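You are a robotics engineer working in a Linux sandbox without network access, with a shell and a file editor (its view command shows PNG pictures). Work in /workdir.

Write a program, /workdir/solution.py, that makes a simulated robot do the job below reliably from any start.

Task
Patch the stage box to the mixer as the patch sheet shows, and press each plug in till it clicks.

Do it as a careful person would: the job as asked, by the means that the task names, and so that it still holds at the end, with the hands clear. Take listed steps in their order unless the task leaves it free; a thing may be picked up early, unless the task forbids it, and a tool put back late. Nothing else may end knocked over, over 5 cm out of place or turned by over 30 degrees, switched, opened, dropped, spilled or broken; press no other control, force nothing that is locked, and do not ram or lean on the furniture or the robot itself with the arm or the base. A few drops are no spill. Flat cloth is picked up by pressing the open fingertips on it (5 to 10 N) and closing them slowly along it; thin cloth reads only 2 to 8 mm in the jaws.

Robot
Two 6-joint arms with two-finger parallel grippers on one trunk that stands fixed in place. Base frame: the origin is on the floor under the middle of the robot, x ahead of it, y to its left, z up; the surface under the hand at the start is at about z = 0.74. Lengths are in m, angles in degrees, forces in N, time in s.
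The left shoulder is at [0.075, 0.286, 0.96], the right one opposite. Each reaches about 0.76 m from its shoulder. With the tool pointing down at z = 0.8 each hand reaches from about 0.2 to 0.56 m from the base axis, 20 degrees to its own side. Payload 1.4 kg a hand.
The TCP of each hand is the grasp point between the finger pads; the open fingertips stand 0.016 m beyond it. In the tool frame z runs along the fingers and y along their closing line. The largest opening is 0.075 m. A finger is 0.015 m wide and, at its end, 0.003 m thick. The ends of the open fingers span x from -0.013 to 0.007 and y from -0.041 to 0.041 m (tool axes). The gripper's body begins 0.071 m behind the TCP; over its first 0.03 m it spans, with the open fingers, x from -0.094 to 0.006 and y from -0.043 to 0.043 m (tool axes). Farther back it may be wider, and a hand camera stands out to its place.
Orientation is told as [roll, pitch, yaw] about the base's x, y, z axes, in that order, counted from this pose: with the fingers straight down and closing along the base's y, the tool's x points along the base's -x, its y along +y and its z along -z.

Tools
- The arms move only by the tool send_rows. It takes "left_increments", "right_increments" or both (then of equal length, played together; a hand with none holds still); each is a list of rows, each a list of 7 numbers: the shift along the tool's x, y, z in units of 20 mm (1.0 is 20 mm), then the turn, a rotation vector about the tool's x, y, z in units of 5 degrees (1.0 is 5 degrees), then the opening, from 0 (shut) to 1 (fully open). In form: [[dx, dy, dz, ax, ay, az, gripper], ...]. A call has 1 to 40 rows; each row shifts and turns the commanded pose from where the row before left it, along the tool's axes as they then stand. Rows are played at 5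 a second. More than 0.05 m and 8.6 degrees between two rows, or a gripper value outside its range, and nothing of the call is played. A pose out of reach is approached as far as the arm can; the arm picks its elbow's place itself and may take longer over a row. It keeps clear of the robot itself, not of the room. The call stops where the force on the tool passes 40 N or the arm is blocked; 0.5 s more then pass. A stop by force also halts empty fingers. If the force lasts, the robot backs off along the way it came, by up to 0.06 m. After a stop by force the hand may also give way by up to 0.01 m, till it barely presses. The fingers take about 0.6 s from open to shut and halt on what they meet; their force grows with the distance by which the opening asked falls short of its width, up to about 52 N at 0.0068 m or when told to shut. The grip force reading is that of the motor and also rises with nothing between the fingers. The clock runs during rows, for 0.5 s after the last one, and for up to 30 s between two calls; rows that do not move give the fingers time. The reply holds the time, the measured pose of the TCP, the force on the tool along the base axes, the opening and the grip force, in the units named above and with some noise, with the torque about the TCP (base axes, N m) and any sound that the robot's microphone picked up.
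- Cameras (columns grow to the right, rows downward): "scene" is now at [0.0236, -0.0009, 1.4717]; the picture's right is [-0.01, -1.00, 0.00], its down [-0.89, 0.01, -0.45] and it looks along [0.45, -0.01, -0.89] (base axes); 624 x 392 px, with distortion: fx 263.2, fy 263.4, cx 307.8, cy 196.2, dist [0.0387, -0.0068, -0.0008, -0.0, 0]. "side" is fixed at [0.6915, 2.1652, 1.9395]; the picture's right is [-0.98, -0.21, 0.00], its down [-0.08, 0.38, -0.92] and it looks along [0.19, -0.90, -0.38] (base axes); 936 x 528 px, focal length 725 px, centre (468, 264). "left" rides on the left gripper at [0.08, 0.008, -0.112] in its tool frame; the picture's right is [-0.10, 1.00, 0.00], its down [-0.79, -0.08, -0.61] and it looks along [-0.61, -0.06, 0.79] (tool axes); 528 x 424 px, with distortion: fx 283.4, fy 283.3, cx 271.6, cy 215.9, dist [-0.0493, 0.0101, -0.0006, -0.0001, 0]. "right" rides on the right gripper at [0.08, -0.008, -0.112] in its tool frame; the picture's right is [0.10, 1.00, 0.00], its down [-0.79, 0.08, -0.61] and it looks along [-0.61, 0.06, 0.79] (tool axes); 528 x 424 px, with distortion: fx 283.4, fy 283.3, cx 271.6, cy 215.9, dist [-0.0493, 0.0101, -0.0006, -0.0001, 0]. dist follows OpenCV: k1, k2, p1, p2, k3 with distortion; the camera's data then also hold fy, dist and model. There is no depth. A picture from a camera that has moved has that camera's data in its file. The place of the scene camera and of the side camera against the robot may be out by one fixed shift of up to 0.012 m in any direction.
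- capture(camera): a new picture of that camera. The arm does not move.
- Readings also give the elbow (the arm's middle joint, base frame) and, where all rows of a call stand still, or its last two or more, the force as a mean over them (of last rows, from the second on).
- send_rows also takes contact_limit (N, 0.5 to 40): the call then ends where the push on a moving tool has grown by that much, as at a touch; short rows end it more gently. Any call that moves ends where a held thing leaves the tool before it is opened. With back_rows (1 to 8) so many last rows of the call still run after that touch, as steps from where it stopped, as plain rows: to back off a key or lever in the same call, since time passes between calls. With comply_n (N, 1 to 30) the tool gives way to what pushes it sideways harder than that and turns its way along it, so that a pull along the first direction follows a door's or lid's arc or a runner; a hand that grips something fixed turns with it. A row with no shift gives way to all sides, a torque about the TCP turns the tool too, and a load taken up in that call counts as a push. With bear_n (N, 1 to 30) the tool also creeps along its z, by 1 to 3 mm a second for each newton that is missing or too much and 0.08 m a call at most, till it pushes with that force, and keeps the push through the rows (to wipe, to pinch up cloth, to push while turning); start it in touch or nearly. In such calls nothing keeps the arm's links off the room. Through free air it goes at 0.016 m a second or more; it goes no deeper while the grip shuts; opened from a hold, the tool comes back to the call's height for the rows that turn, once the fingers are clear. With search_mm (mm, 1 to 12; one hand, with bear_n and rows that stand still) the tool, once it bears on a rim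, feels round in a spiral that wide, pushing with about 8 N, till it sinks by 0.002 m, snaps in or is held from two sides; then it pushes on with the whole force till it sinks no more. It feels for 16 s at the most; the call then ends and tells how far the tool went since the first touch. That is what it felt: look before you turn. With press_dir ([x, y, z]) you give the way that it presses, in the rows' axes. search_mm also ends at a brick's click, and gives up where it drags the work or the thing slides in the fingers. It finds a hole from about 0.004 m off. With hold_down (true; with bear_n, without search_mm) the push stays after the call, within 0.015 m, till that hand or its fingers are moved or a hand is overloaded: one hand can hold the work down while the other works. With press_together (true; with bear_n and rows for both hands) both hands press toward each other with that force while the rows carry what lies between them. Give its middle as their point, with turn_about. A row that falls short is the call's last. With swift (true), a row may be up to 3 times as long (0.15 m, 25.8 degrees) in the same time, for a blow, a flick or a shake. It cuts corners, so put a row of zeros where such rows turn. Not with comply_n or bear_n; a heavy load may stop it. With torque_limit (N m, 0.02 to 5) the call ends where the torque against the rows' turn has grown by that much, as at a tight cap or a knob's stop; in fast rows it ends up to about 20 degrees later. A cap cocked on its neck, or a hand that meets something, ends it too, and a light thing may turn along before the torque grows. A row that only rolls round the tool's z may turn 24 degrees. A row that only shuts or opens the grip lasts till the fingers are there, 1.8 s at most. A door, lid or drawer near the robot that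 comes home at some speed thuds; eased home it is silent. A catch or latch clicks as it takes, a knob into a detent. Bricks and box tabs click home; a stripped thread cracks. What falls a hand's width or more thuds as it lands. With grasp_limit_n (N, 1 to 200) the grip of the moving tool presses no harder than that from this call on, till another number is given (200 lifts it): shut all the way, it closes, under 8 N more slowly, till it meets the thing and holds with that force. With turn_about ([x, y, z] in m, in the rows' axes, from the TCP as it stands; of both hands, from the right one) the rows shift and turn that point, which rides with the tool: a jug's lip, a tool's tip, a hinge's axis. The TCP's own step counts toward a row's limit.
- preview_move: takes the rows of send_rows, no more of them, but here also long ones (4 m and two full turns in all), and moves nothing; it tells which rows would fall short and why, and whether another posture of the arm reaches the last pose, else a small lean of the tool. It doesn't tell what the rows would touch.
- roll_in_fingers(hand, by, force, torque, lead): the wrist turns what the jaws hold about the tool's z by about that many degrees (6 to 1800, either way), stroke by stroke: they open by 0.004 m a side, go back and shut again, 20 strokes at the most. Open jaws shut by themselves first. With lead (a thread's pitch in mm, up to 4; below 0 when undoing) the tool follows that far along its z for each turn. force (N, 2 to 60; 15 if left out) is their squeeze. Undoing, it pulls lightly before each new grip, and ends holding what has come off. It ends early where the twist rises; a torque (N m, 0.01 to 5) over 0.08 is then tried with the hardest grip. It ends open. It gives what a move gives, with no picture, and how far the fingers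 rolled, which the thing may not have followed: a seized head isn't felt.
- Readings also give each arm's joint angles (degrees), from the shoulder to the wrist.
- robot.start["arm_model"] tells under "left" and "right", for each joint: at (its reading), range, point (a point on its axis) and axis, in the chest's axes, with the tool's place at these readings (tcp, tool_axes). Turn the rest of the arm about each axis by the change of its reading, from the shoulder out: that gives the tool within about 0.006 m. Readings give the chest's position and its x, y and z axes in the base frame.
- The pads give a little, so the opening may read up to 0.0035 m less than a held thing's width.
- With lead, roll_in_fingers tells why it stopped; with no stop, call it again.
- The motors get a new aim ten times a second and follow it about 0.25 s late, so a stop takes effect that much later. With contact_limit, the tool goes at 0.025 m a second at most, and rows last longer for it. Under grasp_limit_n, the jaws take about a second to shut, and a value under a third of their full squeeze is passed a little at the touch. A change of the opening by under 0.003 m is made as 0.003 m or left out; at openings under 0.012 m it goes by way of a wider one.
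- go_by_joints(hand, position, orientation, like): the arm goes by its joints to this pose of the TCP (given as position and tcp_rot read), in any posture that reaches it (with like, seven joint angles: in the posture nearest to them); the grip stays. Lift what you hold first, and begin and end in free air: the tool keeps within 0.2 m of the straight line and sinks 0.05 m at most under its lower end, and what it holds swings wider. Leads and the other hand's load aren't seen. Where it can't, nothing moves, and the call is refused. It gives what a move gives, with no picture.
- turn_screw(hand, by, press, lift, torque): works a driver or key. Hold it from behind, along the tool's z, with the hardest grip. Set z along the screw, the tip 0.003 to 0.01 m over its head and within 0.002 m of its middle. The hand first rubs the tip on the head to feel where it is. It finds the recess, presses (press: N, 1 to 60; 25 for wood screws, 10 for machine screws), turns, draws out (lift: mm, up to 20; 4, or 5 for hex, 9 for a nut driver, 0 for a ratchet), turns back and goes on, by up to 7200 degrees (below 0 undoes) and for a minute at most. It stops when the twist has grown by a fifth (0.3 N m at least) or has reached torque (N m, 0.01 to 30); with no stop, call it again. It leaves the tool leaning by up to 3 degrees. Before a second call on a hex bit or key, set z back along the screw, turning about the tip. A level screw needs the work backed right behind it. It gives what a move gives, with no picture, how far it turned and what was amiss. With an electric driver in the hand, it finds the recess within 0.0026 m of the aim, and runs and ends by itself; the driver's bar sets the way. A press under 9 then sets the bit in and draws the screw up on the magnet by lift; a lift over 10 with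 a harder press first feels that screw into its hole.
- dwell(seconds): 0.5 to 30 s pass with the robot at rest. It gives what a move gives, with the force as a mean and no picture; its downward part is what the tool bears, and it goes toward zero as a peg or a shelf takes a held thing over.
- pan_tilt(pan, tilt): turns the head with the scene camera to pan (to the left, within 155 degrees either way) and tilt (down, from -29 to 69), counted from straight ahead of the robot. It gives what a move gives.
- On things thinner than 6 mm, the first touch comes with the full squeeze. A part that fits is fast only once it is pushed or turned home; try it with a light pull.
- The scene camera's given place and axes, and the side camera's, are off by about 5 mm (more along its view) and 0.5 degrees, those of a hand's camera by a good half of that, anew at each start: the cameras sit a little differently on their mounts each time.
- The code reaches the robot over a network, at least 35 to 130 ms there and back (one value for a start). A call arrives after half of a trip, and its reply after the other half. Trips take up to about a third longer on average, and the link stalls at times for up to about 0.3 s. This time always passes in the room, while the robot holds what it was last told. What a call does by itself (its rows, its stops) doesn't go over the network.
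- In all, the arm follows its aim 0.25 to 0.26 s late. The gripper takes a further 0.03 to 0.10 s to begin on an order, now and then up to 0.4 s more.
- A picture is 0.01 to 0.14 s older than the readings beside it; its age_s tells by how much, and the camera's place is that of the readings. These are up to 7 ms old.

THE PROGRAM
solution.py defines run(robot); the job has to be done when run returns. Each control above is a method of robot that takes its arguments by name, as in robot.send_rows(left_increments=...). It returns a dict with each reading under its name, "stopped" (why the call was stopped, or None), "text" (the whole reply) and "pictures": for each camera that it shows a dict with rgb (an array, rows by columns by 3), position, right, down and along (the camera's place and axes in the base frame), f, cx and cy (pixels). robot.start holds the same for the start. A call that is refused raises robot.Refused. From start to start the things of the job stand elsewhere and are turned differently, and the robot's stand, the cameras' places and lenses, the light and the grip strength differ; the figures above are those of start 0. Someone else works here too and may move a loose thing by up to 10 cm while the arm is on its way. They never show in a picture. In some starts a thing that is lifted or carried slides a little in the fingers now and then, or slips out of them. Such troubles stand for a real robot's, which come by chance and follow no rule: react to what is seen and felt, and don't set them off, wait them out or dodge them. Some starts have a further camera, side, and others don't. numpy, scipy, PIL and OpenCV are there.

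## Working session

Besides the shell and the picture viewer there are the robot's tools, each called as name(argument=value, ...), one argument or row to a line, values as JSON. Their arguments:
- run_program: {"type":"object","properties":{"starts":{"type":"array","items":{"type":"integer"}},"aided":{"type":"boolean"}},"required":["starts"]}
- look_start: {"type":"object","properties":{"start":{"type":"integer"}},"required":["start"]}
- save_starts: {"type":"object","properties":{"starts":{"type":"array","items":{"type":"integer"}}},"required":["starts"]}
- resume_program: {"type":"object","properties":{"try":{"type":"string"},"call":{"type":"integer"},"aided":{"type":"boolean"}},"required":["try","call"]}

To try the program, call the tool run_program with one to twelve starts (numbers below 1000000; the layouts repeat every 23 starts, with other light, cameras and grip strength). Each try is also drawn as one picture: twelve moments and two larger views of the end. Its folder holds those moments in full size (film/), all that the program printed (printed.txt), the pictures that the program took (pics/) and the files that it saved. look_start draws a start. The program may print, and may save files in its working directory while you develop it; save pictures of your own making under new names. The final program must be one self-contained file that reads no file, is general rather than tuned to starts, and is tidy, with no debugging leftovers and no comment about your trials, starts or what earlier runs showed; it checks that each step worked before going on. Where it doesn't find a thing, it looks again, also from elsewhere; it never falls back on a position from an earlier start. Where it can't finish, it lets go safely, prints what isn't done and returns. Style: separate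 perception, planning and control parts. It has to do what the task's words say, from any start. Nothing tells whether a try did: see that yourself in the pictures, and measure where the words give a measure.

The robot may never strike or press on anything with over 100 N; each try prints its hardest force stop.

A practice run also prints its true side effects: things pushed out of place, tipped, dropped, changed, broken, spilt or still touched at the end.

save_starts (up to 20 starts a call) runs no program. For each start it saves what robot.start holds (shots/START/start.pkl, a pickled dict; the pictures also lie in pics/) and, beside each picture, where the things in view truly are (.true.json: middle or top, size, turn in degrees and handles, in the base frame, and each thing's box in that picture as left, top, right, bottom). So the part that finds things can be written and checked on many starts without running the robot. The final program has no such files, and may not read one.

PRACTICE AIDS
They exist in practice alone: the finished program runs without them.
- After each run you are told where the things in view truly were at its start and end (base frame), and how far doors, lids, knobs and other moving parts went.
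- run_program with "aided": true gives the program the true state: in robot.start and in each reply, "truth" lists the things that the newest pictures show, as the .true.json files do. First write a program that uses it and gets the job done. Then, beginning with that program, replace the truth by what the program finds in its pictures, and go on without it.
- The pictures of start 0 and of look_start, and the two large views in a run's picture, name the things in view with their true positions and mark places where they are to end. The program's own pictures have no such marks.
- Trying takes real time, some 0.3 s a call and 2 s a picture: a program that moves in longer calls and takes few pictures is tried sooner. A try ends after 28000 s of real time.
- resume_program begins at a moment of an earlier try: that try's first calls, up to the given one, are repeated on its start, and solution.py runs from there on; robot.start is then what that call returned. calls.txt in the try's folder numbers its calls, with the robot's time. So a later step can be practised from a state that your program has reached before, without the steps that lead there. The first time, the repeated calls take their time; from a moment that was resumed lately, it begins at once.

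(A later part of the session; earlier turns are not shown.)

View /workdir/v/a.png

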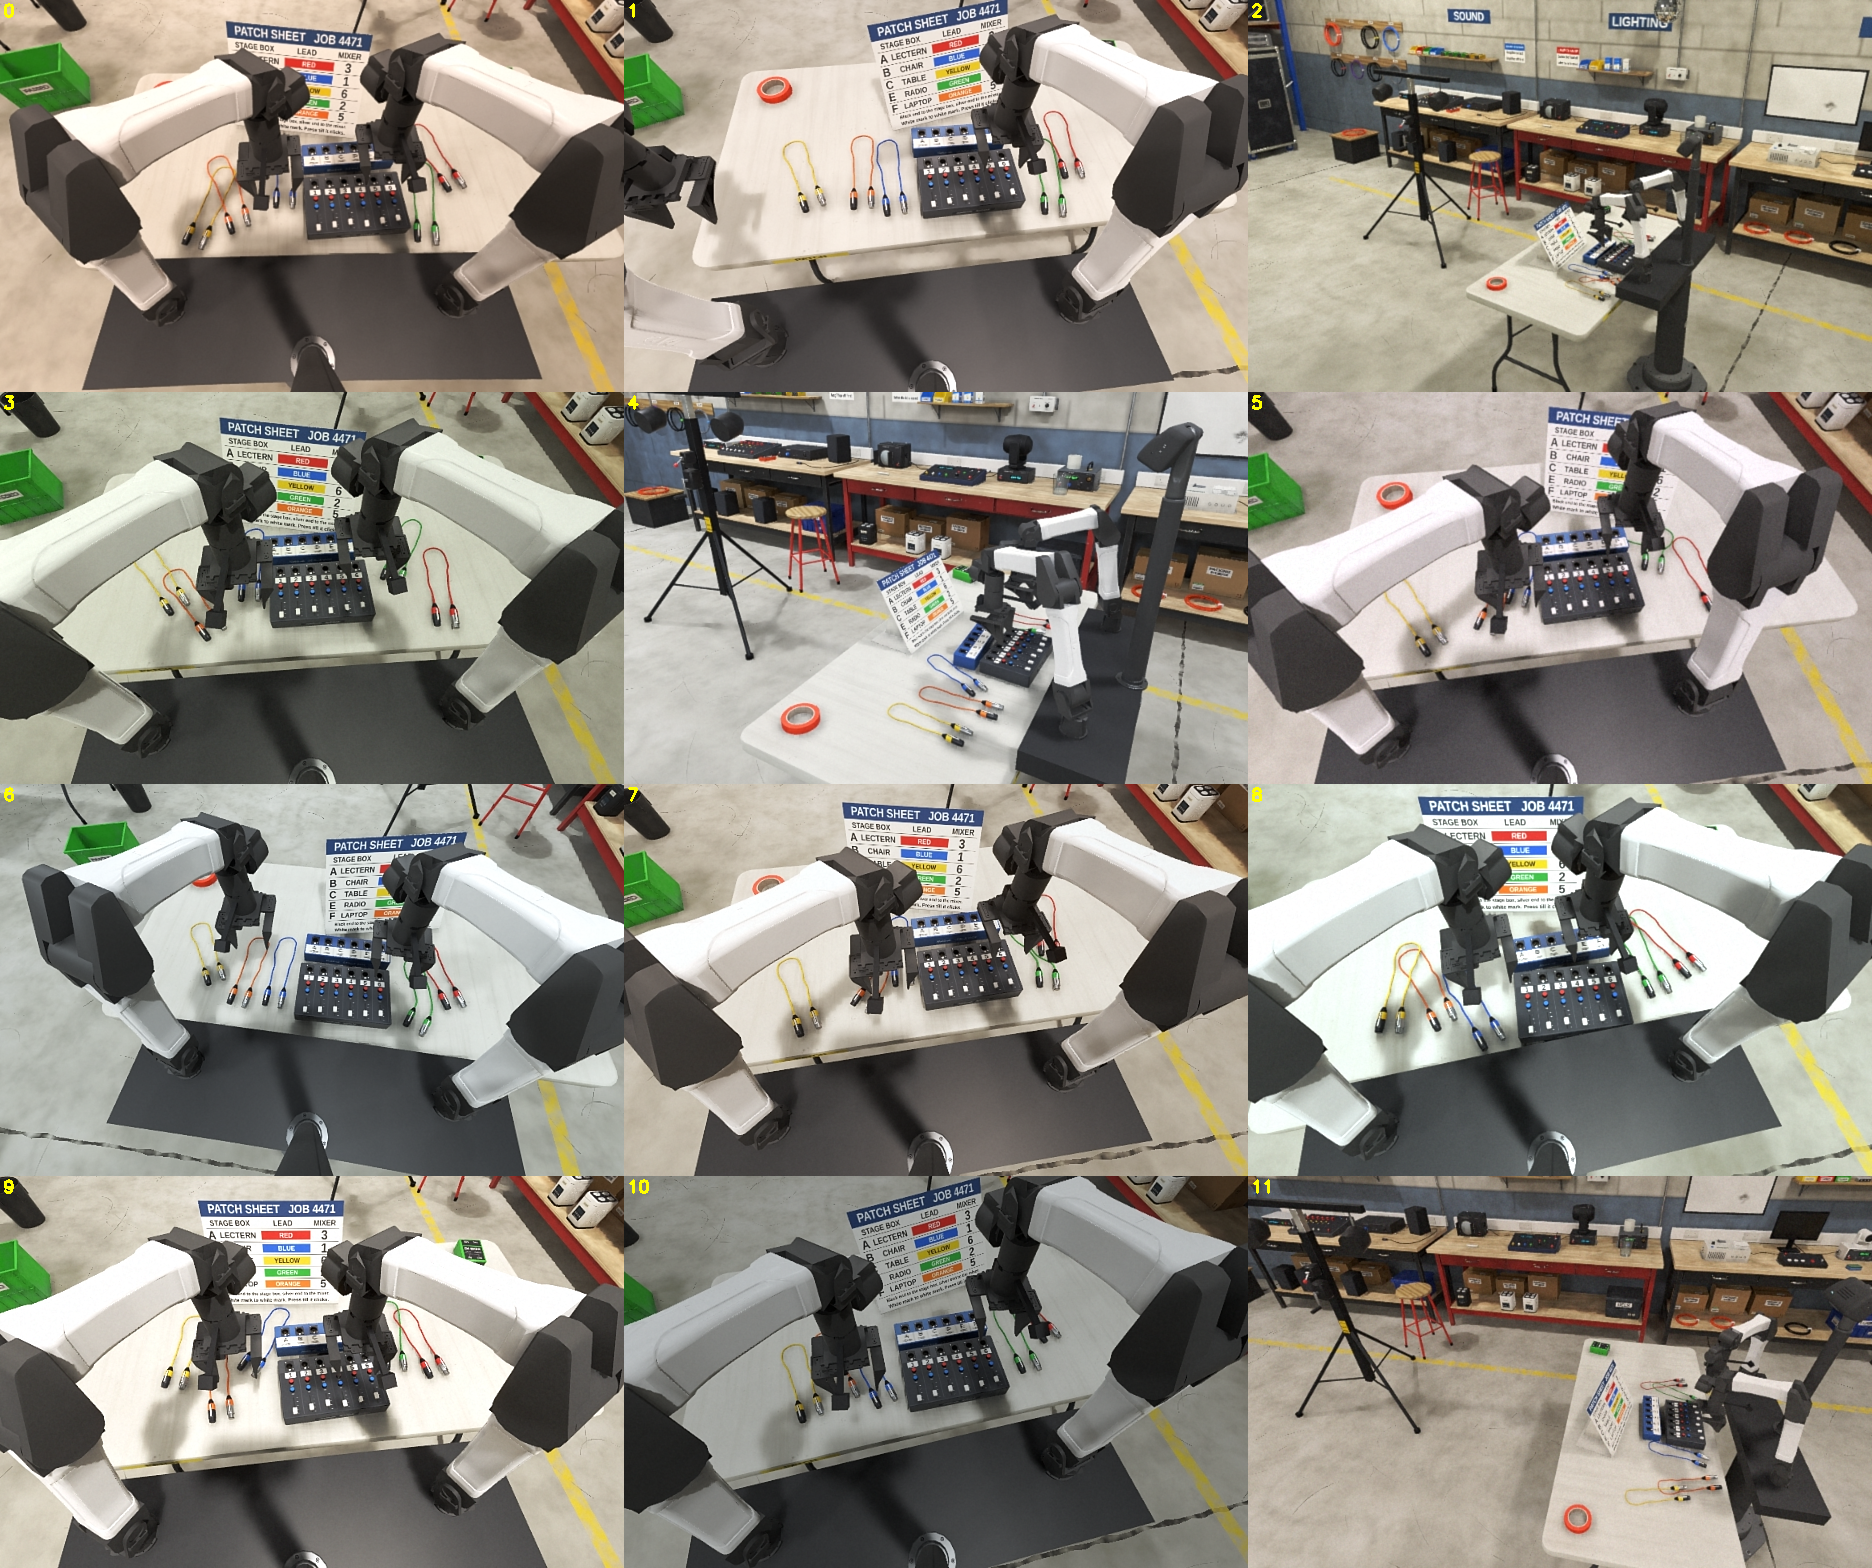

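View /workdir/v/b.png

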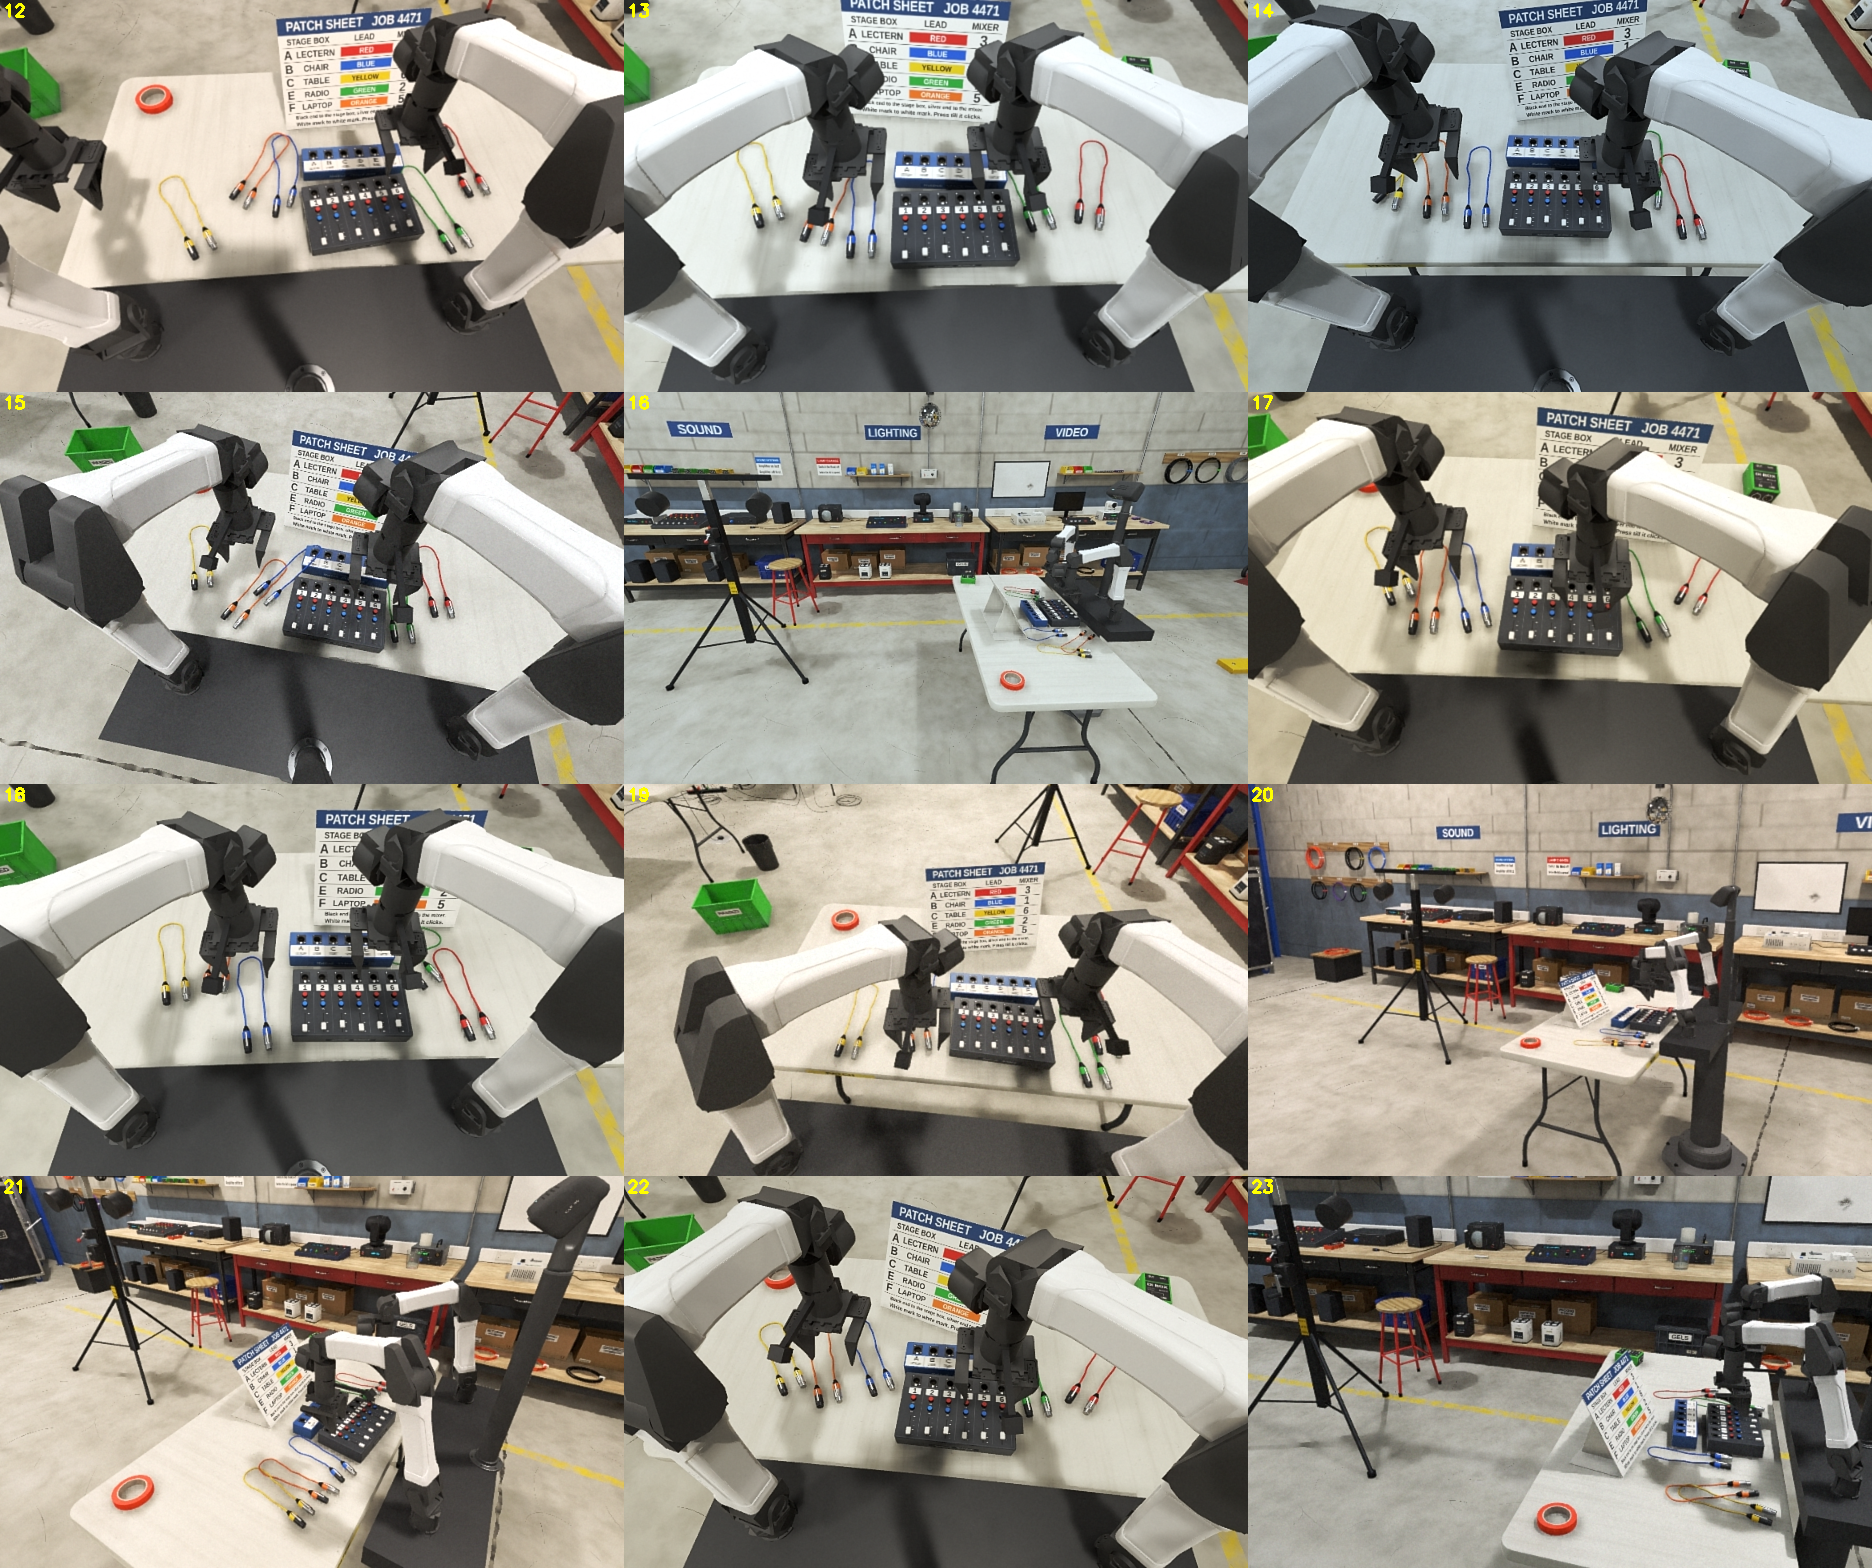

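View /workdir/v/c.png

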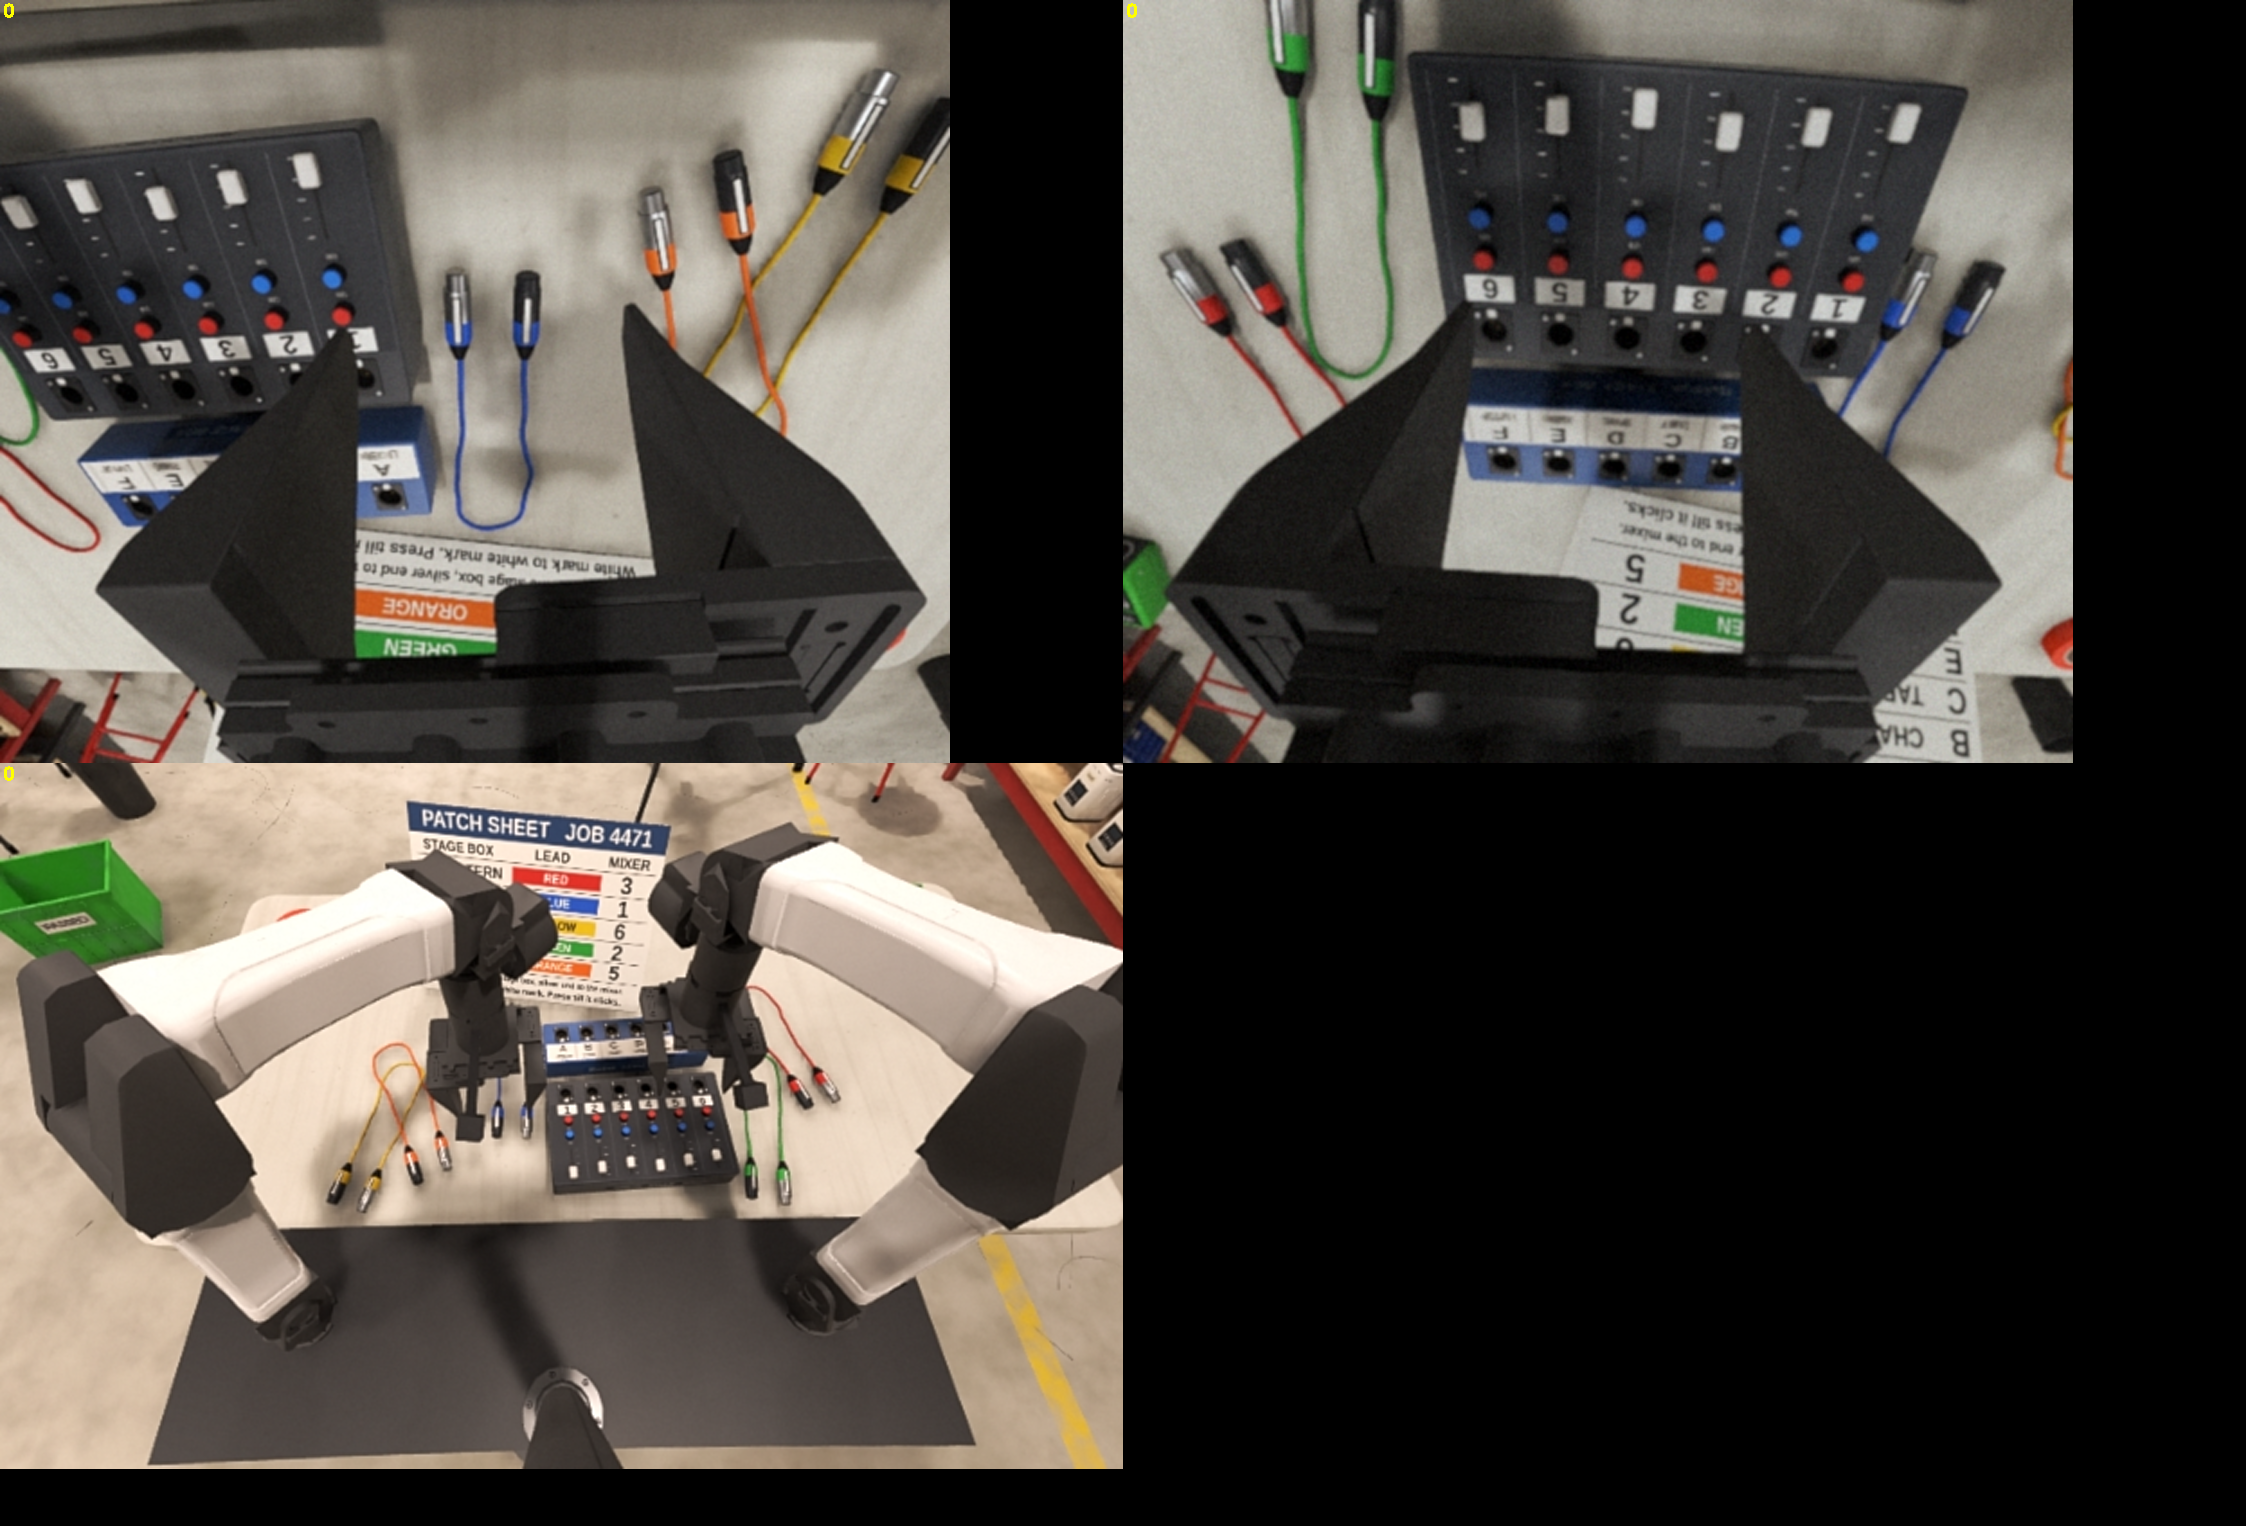

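```bash
cd /workdir; cat > tab.py <<'E'
import json,pickle,glob,numpy as np
for s in range(26):
    T={}
    for f in glob.glob(f'shots/{s}/pics/*.true.json'):
        for t in json.load(open(f))['things']: T[t['name']]=t
    d=pickle.load(open(f'shots/{s}/start.pkl','rb'))
    print(s,list(d['pictures']),'L',d['left_position'],d['left_tcp_rot'],'R',d['right_position'],d['right_tcp_rot'],d.get('head pan, tilt'), 'scene',d['pictures']['scene']['position'], 'f',d['pictures']['scene']['f'],d['pictures']['left']['f'],d['pictures']['right']['f'])
    o=''
    for n,t in T.items():
        if 'lead' in n: continue
        o+=' %s(%.3f,%.3f,%s)'%(''.join(w[0] for w in n.split()),t['centre'][0],t['centre'][1],t.get('yaw'))
        if 'plug' not in n: o+=str(t.get('foot_top_z'))
    print('   ',o)
E
python3 tab.py; python3 -c "
import pickle
d=pickle.load(open('/workdir/shots/2/start.pkl','rb'))
print(d['text']); print({k:{a:b for a,b in v.items() if a!='rgb'} for k,v in d['pictures'].items()})"
```

```text
0 ['scene', 'right', 'left', 'side'] L [0.2643, 0.0668, 0.9785] [-0.6, 0.0, -0.1] R [0.2947, -0.1586, 0.9778] [0.5, -0.3, -0.2] [-0.7, 63.5] scene [ 2.3600e-02 -9.0000e-04  1.4717e+00] f 263.2 283.4 283.4
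     rfp(0.408,-0.423,101.0) rmp(0.421,-0.471,-52.0) bfp(0.367,0.098,-86.0) bmp(0.365,0.048,72.0) yfp(0.259,0.342,-106.0) ymp(0.246,0.293,-107.0) gfp(0.254,-0.309,-94.0) gmp(0.244,-0.358,-83.0) ofp(0.288,0.232,8.0) omp(0.311,0.185,-71.0) scm(0.329,-0.131,-87.0)[0.74, 0.801]
1 ['scene', 'right', 'left', 'side'] L [0.2862, 0.4267, 0.9759] [0.8, 0.1, 0.1] R [0.3412, -0.1991, 0.9773] [0.4, 0.0, -0.1] [-7.0, 62.3] scene [ 0.0247 -0.0086  1.4732] f 280.3 283.4 283.4
     rfp(0.449,-0.459,80.0) rmp(0.443,-0.509,-73.0) bfp(0.389,0.083,-81.0) bmp(0.392,0.033,77.0) yfp(0.428,0.320,93.0) ymp(0.444,0.273,-61.0) gfp(0.341,-0.368,-147.0) gmp(0.327,-0.416,146.0) ofp(0.422,0.176,73.0) omp(0.421,0.126,-81.0) scm(0.425,-0.160,-90.0)[0.74, 0.801]
2 ['scene', 'right', 'left', 'side'] L [0.3276, 0.2204, 0.9777] [-0.5, -0.2, 0.0] R [0.266, -0.0662, 0.9776] [-0.1, -0.3, 0.0] None scene [-0.8374  2.5089  2.2627] f 519.0 283.4 283.4
     rfp(0.322,-0.355,69.0) rmp(0.332,-0.404,95.0) bfp(0.339,0.225,99.0) bmp(0.339,0.175,76.0) yfp(0.260,0.424,65.0) ymp(0.253,0.374,-89.0) gfp(0.418,-0.223,-124.0) gmp(0.391,-0.260,-70.0) ofp(0.253,0.252,-44.0) omp(0.237,0.204,-105.0) scm(0.339,-0.008,-92.0)[0.74, 0.801]
3 ['scene', 'right', 'left', 'side'] L [0.2535, 0.0992, 1.0072] [-0.6, 0.0, -0.1] R [0.3044, -0.1394, 1.0019] [-0.1, -0.4, 0.1] [-3.6, 61.6] scene [ 0.026  -0.0045  1.4741] f 275.3 283.4 283.4
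     rfp(0.312,-0.378,75.0) rmp(0.302,-0.427,-77.0) bfp(0.427,0.173,-86.0) bmp(0.425,0.123,72.0) yfp(0.393,0.387,-54.0) ymp(0.422,0.345,25.0) gfp(0.467,-0.269,-114.0) gmp(0.441,-0.311,-103.0) ofp(0.309,0.276,127.0) omp(0.337,0.235,133.0) scm(0.394,-0.057,-90.0)[0.74, 0.801]
4 ['scene', 'right', 'left', 'side'] L [0.3164, 0.1117, 0.9781] [0.0, -0.4, 0.0] R [0.3013, -0.1432, 0.978] [0.5, 0.0, 0.1] None scene [-0.0469  1.2879  1.6846] f 459.2 283.4 283.4
     rfp(0.288,-0.404,87.0) rmp(0.289,-0.454,-66.0) bfp(0.420,0.142,-174.0) bmp(0.394,0.099,134.0) yfp(0.364,0.371,68.0) ymp(0.359,0.321,-86.0) gfp(0.323,-0.294,-39.0) gmp(0.332,-0.343,-122.0) ofp(0.319,0.226,75.0) omp(0.320,0.176,-79.0) scm(0.334,-0.112,-92.0)[0.74, 0.801]
5 ['scene', 'right', 'left', 'side'] L [0.2712, 0.0395, 0.9782] [-0.1, -0.4, -0.1] R [0.3672, -0.2117, 0.9771] [0.6, -0.2, 0.0] [-7.9, 62.4] scene [ 0.0243 -0.0097  1.473 ] f 273.3 283.4 283.4
     rfp(0.309,-0.493,85.0) rmp(0.312,-0.543,-63.0) bfp(0.410,0.074,79.0) bmp(0.393,0.027,128.0) yfp(0.283,0.316,106.0) ymp(0.309,0.273,-48.0) gfp(0.472,-0.355,66.0) gmp(0.452,-0.401,-101.0) ofp(0.341,0.161,124.0) omp(0.319,0.116,-118.0) scm(0.392,-0.153,-89.0)[0.74, 0.801]
6 ['scene', 'right', 'left', 'side'] L [0.3413, 0.1966, 0.9779] [-0.5, 0.2, 0.0] R [0.3027, -0.145, 0.9777] [1.0, -0.8, -0.1] [7.8, 63.4] scene [0.023  0.0094 1.4719] f 242.8 283.4 283.4
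     rfp(0.365,-0.377,103.0) rmp(0.380,-0.425,-49.0) bfp(0.302,0.182,-86.0) bmp(0.300,0.132,72.0) yfp(0.344,0.397,104.0) ymp(0.369,0.354,-50.0) gfp(0.292,-0.271,74.0) gmp(0.269,-0.315,-140.0) ofp(0.291,0.292,68.0) omp(0.286,0.242,-86.0) scm(0.330,-0.058,-88.0)[0.74, 0.801]
7 ['scene', 'right', 'left', 'side'] L [0.2715, 0.0401, 0.9783] [-0.1, -0.5, -0.1] R [0.3157, -0.237, 0.9776] [0.4, -0.1, -0.1] [-8.9, 62.2] scene [ 0.0245 -0.011   1.4732] f 261.1 283.4 283.4
     rfp(0.456,-0.442,78.0) rmp(0.441,-0.490,-87.0) bfp(0.419,0.042,-87.0) bmp(0.416,-0.008,72.0) yfp(0.303,0.324,92.0) ymp(0.319,0.277,-62.0) gfp(0.348,-0.399,86.0) gmp(0.333,-0.446,-108.0) ofp(0.369,0.153,69.0) omp(0.339,0.113,-140.0) scm(0.385,-0.177,-89.0)[0.74, 0.801]
8 ['scene', 'right', 'left', 'side'] L [0.2689, 0.0546, 0.9781] [-0.1, -0.5, -0.2] R [0.292, -0.1613, 0.9776] [0.0, 0.4, -0.2] [-12.0, 63.8] scene [ 0.0215 -0.0143  1.4713] f 285.4 283.4 283.4
     rfp(0.320,-0.449,93.0) rmp(0.332,-0.497,120.0) bfp(0.233,0.131,-65.0) bmp(0.250,0.084,97.0) yfp(0.333,0.371,-100.0) ymp(0.323,0.325,-84.0) gfp(0.285,-0.336,-90.0) gmp(0.289,-0.386,95.0) ofp(0.307,0.243,-68.0) omp(0.327,0.199,-65.0) scm(0.279,-0.116,-94.0)[0.74, 0.801]
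9 ['scene', 'right', 'left', 'side'] L [0.318, 0.1003, 0.9783] [-0.5, -0.1, -0.1] R [0.3006, -0.1436, 0.9775] [0.4, -0.1, 0.1] [-5.9, 61.0] scene [ 0.0267 -0.0075  1.4748] f 278.0 283.4 283.4
     rfp(0.412,-0.411,79.0) rmp(0.418,-0.460,96.0) bfp(0.494,0.129,-175.0) bmp(0.467,0.087,169.0) yfp(0.461,0.353,63.0) ymp(0.452,0.304,-91.0) gfp(0.450,-0.303,-105.0) gmp(0.443,-0.351,-94.0) ofp(0.341,0.220,80.0) omp(0.347,0.170,-74.0) scm(0.374,-0.116,-88.0)[0.74, 0.801]
10 ['scene', 'right', 'left', 'side'] L [0.2652, 0.0629, 0.9785] [-0.7, 0.0, -0.1] R [0.3203, -0.2301, 1.0057] [0.5, 0.0, 0.0] [-12.7, 62.3] scene [ 0.0236 -0.0157  1.4732] f 263.2 283.4 283.4
     rfp(0.448,-0.472,94.0) rmp(0.455,-0.522,-58.0) bfp(0.347,0.079,-69.0) bmp(0.359,0.031,89.0) yfp(0.354,0.285,86.0) ymp(0.364,0.236,-68.0) gfp(0.361,-0.368,-84.0) gmp(0.360,-0.418,-73.0) ofp(0.384,0.183,87.0) omp(0.395,0.135,-67.0) scm(0.368,-0.156,-91.0)[0.74, 0.801]
11 ['scene', 'right', 'left', 'side'] L [0.3026, 0.141, 0.9778] [-0.1, 0.0, -0.1] R [0.2523, -0.107, 1.0186] [-0.2, -0.3, 0.2] None scene [0.7961 1.2939 2.1031] f 347.0 283.4 283.4
     rfp(0.352,-0.380,20.0) rmp(0.362,-0.429,-75.0) bfp(0.329,0.186,-171.0) bmp(0.311,0.140,127.0) yfp(0.424,0.386,102.0) ymp(0.435,0.337,14.0) gfp(0.312,-0.234,-116.0) gmp(0.286,-0.278,-70.0) ofp(0.283,0.307,-79.0) omp(0.295,0.258,-71.0) scm(0.379,-0.046,-92.0)[0.74, 0.801]
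12 ['scene', 'right', 'left', 'side'] L [0.2889, 0.4188, 0.976] [1.1, 0.6, 0.0] R [0.3273, -0.2217, 0.9775] [0.5, -0.3, -0.1] [-3.6, 61.7] scene [ 0.0259 -0.0046  1.4739] f 288.7 283.4 283.4
     rfp(0.398,-0.475,93.0) rmp(0.403,-0.525,-60.0) bfp(0.374,0.061,78.0) bmp(0.401,0.017,66.0) yfp(0.270,0.281,102.0) ymp(0.294,0.237,-52.0) gfp(0.242,-0.374,-69.0) gmp(0.255,-0.422,-60.0) ofp(0.433,0.169,-117.0) omp(0.404,0.134,68.0) scm(0.329,-0.159,-85.0)[0.74, 0.801]
13 ['scene', 'right', 'left', 'side'] L [0.3071, 0.1287, 0.9775] [0.1, 0.5, 0.0] R [0.3019, -0.1419, 0.9777] [0.6, -0.2, 0.1] [-2.3, 61.8] scene [ 0.0258 -0.0029  1.4738] f 323.2 283.4 283.4
     rfp(0.368,-0.389,66.0) rmp(0.350,-0.435,-87.0) bfp(0.299,0.173,-84.0) bmp(0.298,0.123,74.0) yfp(0.382,0.408,98.0) ymp(0.401,0.362,-57.0) gfp(0.350,-0.261,-76.0) gmp(0.356,-0.310,-64.0) ofp(0.343,0.280,62.0) omp(0.332,0.231,-93.0) scm(0.324,-0.069,-90.0)[0.74, 0.801]
14 ['scene', 'right', 'left', 'side'] L [0.3176, 0.234, 1.0076] [0.3, 0.5, 0.0] R [0.2563, -0.0972, 1.005] [0.0, -0.4, 0.0] [0.1, 61.8] scene [2.5800e-02 1.0000e-04 1.4737e+00] f 286.7 283.4 283.4
     rfp(0.316,-0.329,81.0) rmp(0.316,-0.378,96.0) bfp(0.345,0.244,-80.0) bmp(0.348,0.194,78.0) yfp(0.417,0.488,-29.0) ymp(0.398,0.445,83.0) gfp(0.408,-0.233,-100.0) gmp(0.402,-0.284,-116.0) ofp(0.376,0.359,101.0) omp(0.384,0.311,97.0) scm(0.378,0.003,-91.0)[0.74, 0.801]
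15 ['scene', 'right', 'left', 'side'] L [0.324, 0.2281, 0.9775] [0.4, -0.1, 0.1] R [0.2657, -0.0748, 1.0208] [0.4, -0.8, 0.0] [10.0, 62.3] scene [0.0242 0.0123 1.4731] f 250.4 283.4 283.4
     rfp(0.403,-0.307,94.0) rmp(0.410,-0.357,-58.0) bfp(0.372,0.230,-46.0) bmp(0.345,0.188,-128.0) yfp(0.358,0.455,97.0) ymp(0.377,0.409,-57.0) gfp(0.302,-0.191,-138.0) gmp(0.309,-0.240,163.0) ofp(0.278,0.308,50.0) omp(0.258,0.263,-104.0) scm(0.319,-0.013,-90.0)[0.74, 0.801]
16 ['scene', 'right', 'left', 'side'] L [0.3011, 0.2542, 0.9775] [-0.9, -0.2, 0.0] R [0.2702, -0.0448, 0.9776] [-0.1, -0.3, 0.2] None scene [1.193  1.7607 1.7492] f 300.4 283.4 283.4
     rfp(0.287,-0.296,59.0) rmp(0.264,-0.341,-93.0) bfp(0.344,0.291,91.0) bmp(0.343,0.241,-82.0) yfp(0.308,0.488,-102.0) ymp(0.291,0.442,-86.0) gfp(0.307,-0.180,-116.0) gmp(0.279,-0.221,-105.0) ofp(0.181,0.319,150.0) omp(0.208,0.277,-69.0) scm(0.270,0.049,-91.0)[0.74, 0.801]
17 ['scene', 'right', 'left', 'side'] L [0.3203, 0.2297, 0.9774] [-0.7, 0.0, 0.0] R [0.269, -0.0452, 0.9777] [0.5, 0.0, 0.1] [1.2, 61.6] scene [0.0261 0.0016 1.4741] f 315.4 283.4 283.4
     rfp(0.419,-0.317,52.0) rmp(0.391,-0.359,-100.0) bfp(0.324,0.231,-64.0) bmp(0.341,0.184,94.0) yfp(0.390,0.440,104.0) ymp(0.415,0.396,-50.0) gfp(0.316,-0.206,-129.0) gmp(0.331,-0.253,-178.0) ofp(0.317,0.357,79.0) omp(0.321,0.307,-75.0) scm(0.339,-0.005,-91.0)[0.74, 0.801]
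18 ['scene', 'right', 'left', 'side'] L [0.3099, 0.1156, 0.9781] [0.3, 1.0, -0.2] R [0.3009, -0.1438, 0.9775] [0.6, 0.0, 0.0] [-1.6, 61.9] scene [ 0.0258 -0.002   1.4737] f 299.6 283.4 283.4
     rfp(0.264,-0.404,91.0) rmp(0.268,-0.453,-62.0) bfp(0.248,0.141,-76.0) bmp(0.255,0.092,82.0) yfp(0.380,0.362,87.0) ymp(0.391,0.313,-67.0) gfp(0.404,-0.310,104.0) gmp(0.426,-0.355,-61.0) ofp(0.413,0.261,71.0) omp(0.410,0.211,-83.0) scm(0.325,-0.113,-91.0)[0.74, 0.801]
19 ['scene', 'right', 'left', 'side'] L [0.2668, 0.0571, 0.9781] [-0.7, 0.0, -0.2] R [0.3121, -0.2426, 0.9777] [0.5, -0.4, -0.2] [4.9, 51.6] scene [0.0389 0.0073 1.4878] f 265.8 283.4 283.4
     rfp(0.419,-0.442,81.0) rmp(0.414,-0.492,-71.0) bfp(0.497,0.105,-11.0) bmp(0.496,0.055,89.0) yfp(0.342,0.309,71.0) ymp(0.340,0.259,-83.0) gfp(0.321,-0.383,-80.0) gmp(0.324,-0.433,-69.0) ofp(0.374,0.104,105.0) omp(0.386,0.055,-73.0) scm(0.422,-0.156,-93.0)[0.74, 0.801]
20 ['scene', 'right', 'left', 'side'] L [0.3193, 0.1015, 0.9779] [-0.1, -0.3, -0.1] R [0.3077, -0.1292, 0.9777] [0.5, -0.1, 0.0] None scene [-0.5428  2.75    1.7774] f 519.0 283.4 283.4
     rfp(0.344,-0.404,88.0) rmp(0.346,-0.454,-65.0) bfp(0.368,0.142,-83.0) bmp(0.369,0.092,76.0) yfp(0.427,0.314,96.0) ymp(0.442,0.266,26.0) gfp(0.320,-0.281,-89.0) gmp(0.315,-0.331,-78.0) ofp(0.296,0.258,-155.0) omp(0.300,0.208,-76.0) scm(0.378,-0.106,-88.0)[0.74, 0.801]
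21 ['scene', 'right', 'left', 'side'] L [0.3434, 0.1948, 0.978] [-0.6, -0.1, 0.0] R [0.301, -0.1436, 0.9776] [0.5, 0.0, 0.0] None scene [0.0438 0.8898 1.5836] f 330.7 283.4 283.4
     rfp(0.389,-0.371,86.0) rmp(0.387,-0.421,-36.0) bfp(0.347,0.185,152.0) bmp(0.326,0.140,147.0) yfp(0.375,0.388,-120.0) ymp(0.374,0.340,-72.0) gfp(0.422,-0.276,-21.0) gmp(0.417,-0.327,-111.0) ofp(0.358,0.290,-82.0) omp(0.344,0.246,102.0) scm(0.372,-0.052,-96.0)[0.74, 0.801]
22 ['scene', 'right', 'left', 'side'] L [0.3264, 0.2278, 1.0094] [-0.4, -1.2, 0.1] R [0.2653, -0.0666, 1.0143] [-0.2, -0.2, 0.0] [5.1, 59.0] scene [0.0295 0.0068 1.4775] f 303.2 283.4 283.4
     rfp(0.436,-0.326,52.0) rmp(0.407,-0.368,-101.0) bfp(0.408,0.219,-57.0) bmp(0.430,0.174,101.0) yfp(0.386,0.462,108.0) ymp(0.414,0.421,-46.0) gfp(0.389,-0.202,-76.0) gmp(0.395,-0.251,-64.0) ofp(0.362,0.352,97.0) omp(0.382,0.306,-57.0) scm(0.342,-0.018,-91.0)[0.74, 0.801]
23 ['scene', 'right', 'left', 'side'] L [0.3195, 0.0994, 0.9783] [-0.1, -0.4, -0.2] R [0.2766, -0.1882, 1.0134] [0.5, -0.3, -0.2] None scene [0.4496 1.6329 1.7246] f 516.6 283.4 283.4
     rfp(0.408,-0.423,101.0) rmp(0.421,-0.471,-52.0) bfp(0.367,0.098,-86.0) bmp(0.365,0.048,72.0) yfp(0.259,0.342,-106.0) ymp(0.246,0.293,-107.0) gfp(0.254,-0.309,-94.0) gmp(0.244,-0.358,-83.0) ofp(0.288,0.232,8.0) omp(0.311,0.185,-71.0) scm(0.329,-0.131,-87.0)[0.74, 0.801]
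24 ['scene', 'right', 'left', 'side'] L [0.2863, 0.4268, 1.0059] [0.8, 0.1, 0.1] R [0.2883, -0.1691, 1.0051] [0.4, 0.0, -0.1] [-9.5, 59.0] scene [ 0.0287 -0.0125  1.4773] f 323.5 283.4 283.4
     rfp(0.449,-0.459,80.0) rmp(0.443,-0.509,-73.0) bfp(0.389,0.083,-81.0) bmp(0.392,0.033,77.0) yfp(0.428,0.320,93.0) ymp(0.444,0.273,-61.0) gfp(0.341,-0.368,-147.0) gmp(0.327,-0.416,146.0) ofp(0.422,0.176,73.0) omp(0.421,0.126,-81.0) scm(0.425,-0.160,-90.0)[0.74, 0.801]
25 ['scene', 'right', 'left', 'side'] L [0.2939, 0.1576, 1.0256] [-0.6, 0.0, -0.1] R [0.2566, -0.0915, 1.0129] [0.3, 0.1, 0.1] None scene [-0.353   1.667   1.4614] f 519.0 283.4 283.4
     rfp(0.322,-0.355,69.0) rmp(0.332,-0.404,95.0) bfp(0.339,0.225,99.0) bmp(0.339,0.175,76.0) yfp(0.261,0.424,65.0) ymp(0.253,0.374,-89.0) gfp(0.418,-0.223,-124.0) gmp(0.390,-0.260,-70.0) ofp(0.253,0.252,-44.0) omp(0.237,0.204,-105.0) scm(0.339,-0.008,-92.0)[0.74, 0.801]
clock: 0.0
left_position: [0.3276, 0.2204, 0.9777]
left_tcp_rot: [-0.5, -0.2, 0.0]
left_contact_force: [0.9, -0.5, 0.5]
left_ft_torque: [-0.01, -0.01, -0.04]
left_gripper_width: 0.0749
left_grip_force: 0.1
left_joint angles: [14.1, 10.5, 0.0, 93.6, 75.6, 89.6, 14.1]
left_elbow: [0.126, 0.2831, 1.2199]
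right_position: [0.266, -0.0662, 0.9776]
right_tcp_rot: [-0.1, -0.3, 0.0]
right_contact_force: [0.4, -0.5, 0.5]
right_ft_torque: [0.01, 0.01, -0.01]
right_gripper_width: 0.0749
right_grip_force: 0.0
right_joint angles: [43.2, 15.3, 0.0, 87.7, 76.9, 90.2, 43.2]
right_elbow: [0.1248, -0.2389, 1.215]
chest position: [0.0, 0.0001, 0.9602]
chest axes: [[1.0, 0.0, 0.0], [0.0, 1.0, 0.0], [0.0, 0.0, 1.0]]
{'scene': {'position': array([-0.8374,  2.5089,  2.2627]), 'right': array([-0.8372, -0.5469,  0.    ]), 'down': array([-0.2008,  0.3075, -0.9301]), 'along': array([ 0.5087, -0.7787, -0.3673]), 'f': 519.0, 'cx': 307.8, 'cy': 196.2, 'fy': 519.4, 'dist': array([ 0.0387, -0.0068, -0.0008, -0.    ,  0.    ]), 'model': 'radial', 'age_s': 0.074}, 'right': {'position': array([ 0.1849, -0.0741,  1.0885]), 'right': array([-0.0986,  0.9951, -0.0022]), 'down': array([0.7831, 0.079 , 0.6168]), 'along': array([ 0.614 ,  0.0591, -0.787 ]), 'f': 283.4, 'cx': 271.6, 'cy': 215.9, 'fy': 283.3, 'dist': array([-0.0493,  0.0101, -0.0006, -0.0001,  0.    ]), 'model': 'radial', 'age_s': 0.076}, 'left': {'position': array([0.2472, 0.2291, 1.0889]), 'right': array([ 0.0969,  0.9953, -0.0074]), 'down': array([ 0.7845, -0.0718,  0.616 ]), 'along': array([ 0.6125, -0.0655, -0.7877]), 'f': 283.4, 'cx': 271.6, 'cy': 215.9, 'fy': 283.3, 'dist': array([-0.0493,  0.0101, -0.0006, -0.0001,  0.    ]), 'model': 'radial', 'age_s': 0.065}, 'side': {'position': array([1.2958, 1.6987, 1.7543]), 'right': array([-0.9973,  0.0735,  0.    ]), 'down': array([ 0.0311,  0.4226, -0.9058]), 'along': array([-0.0666, -0.9033, -0.4238]), 'f': 452.9, 'cx': 468.0, 'cy': 264.0, 'age_s': 0.093}}
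```

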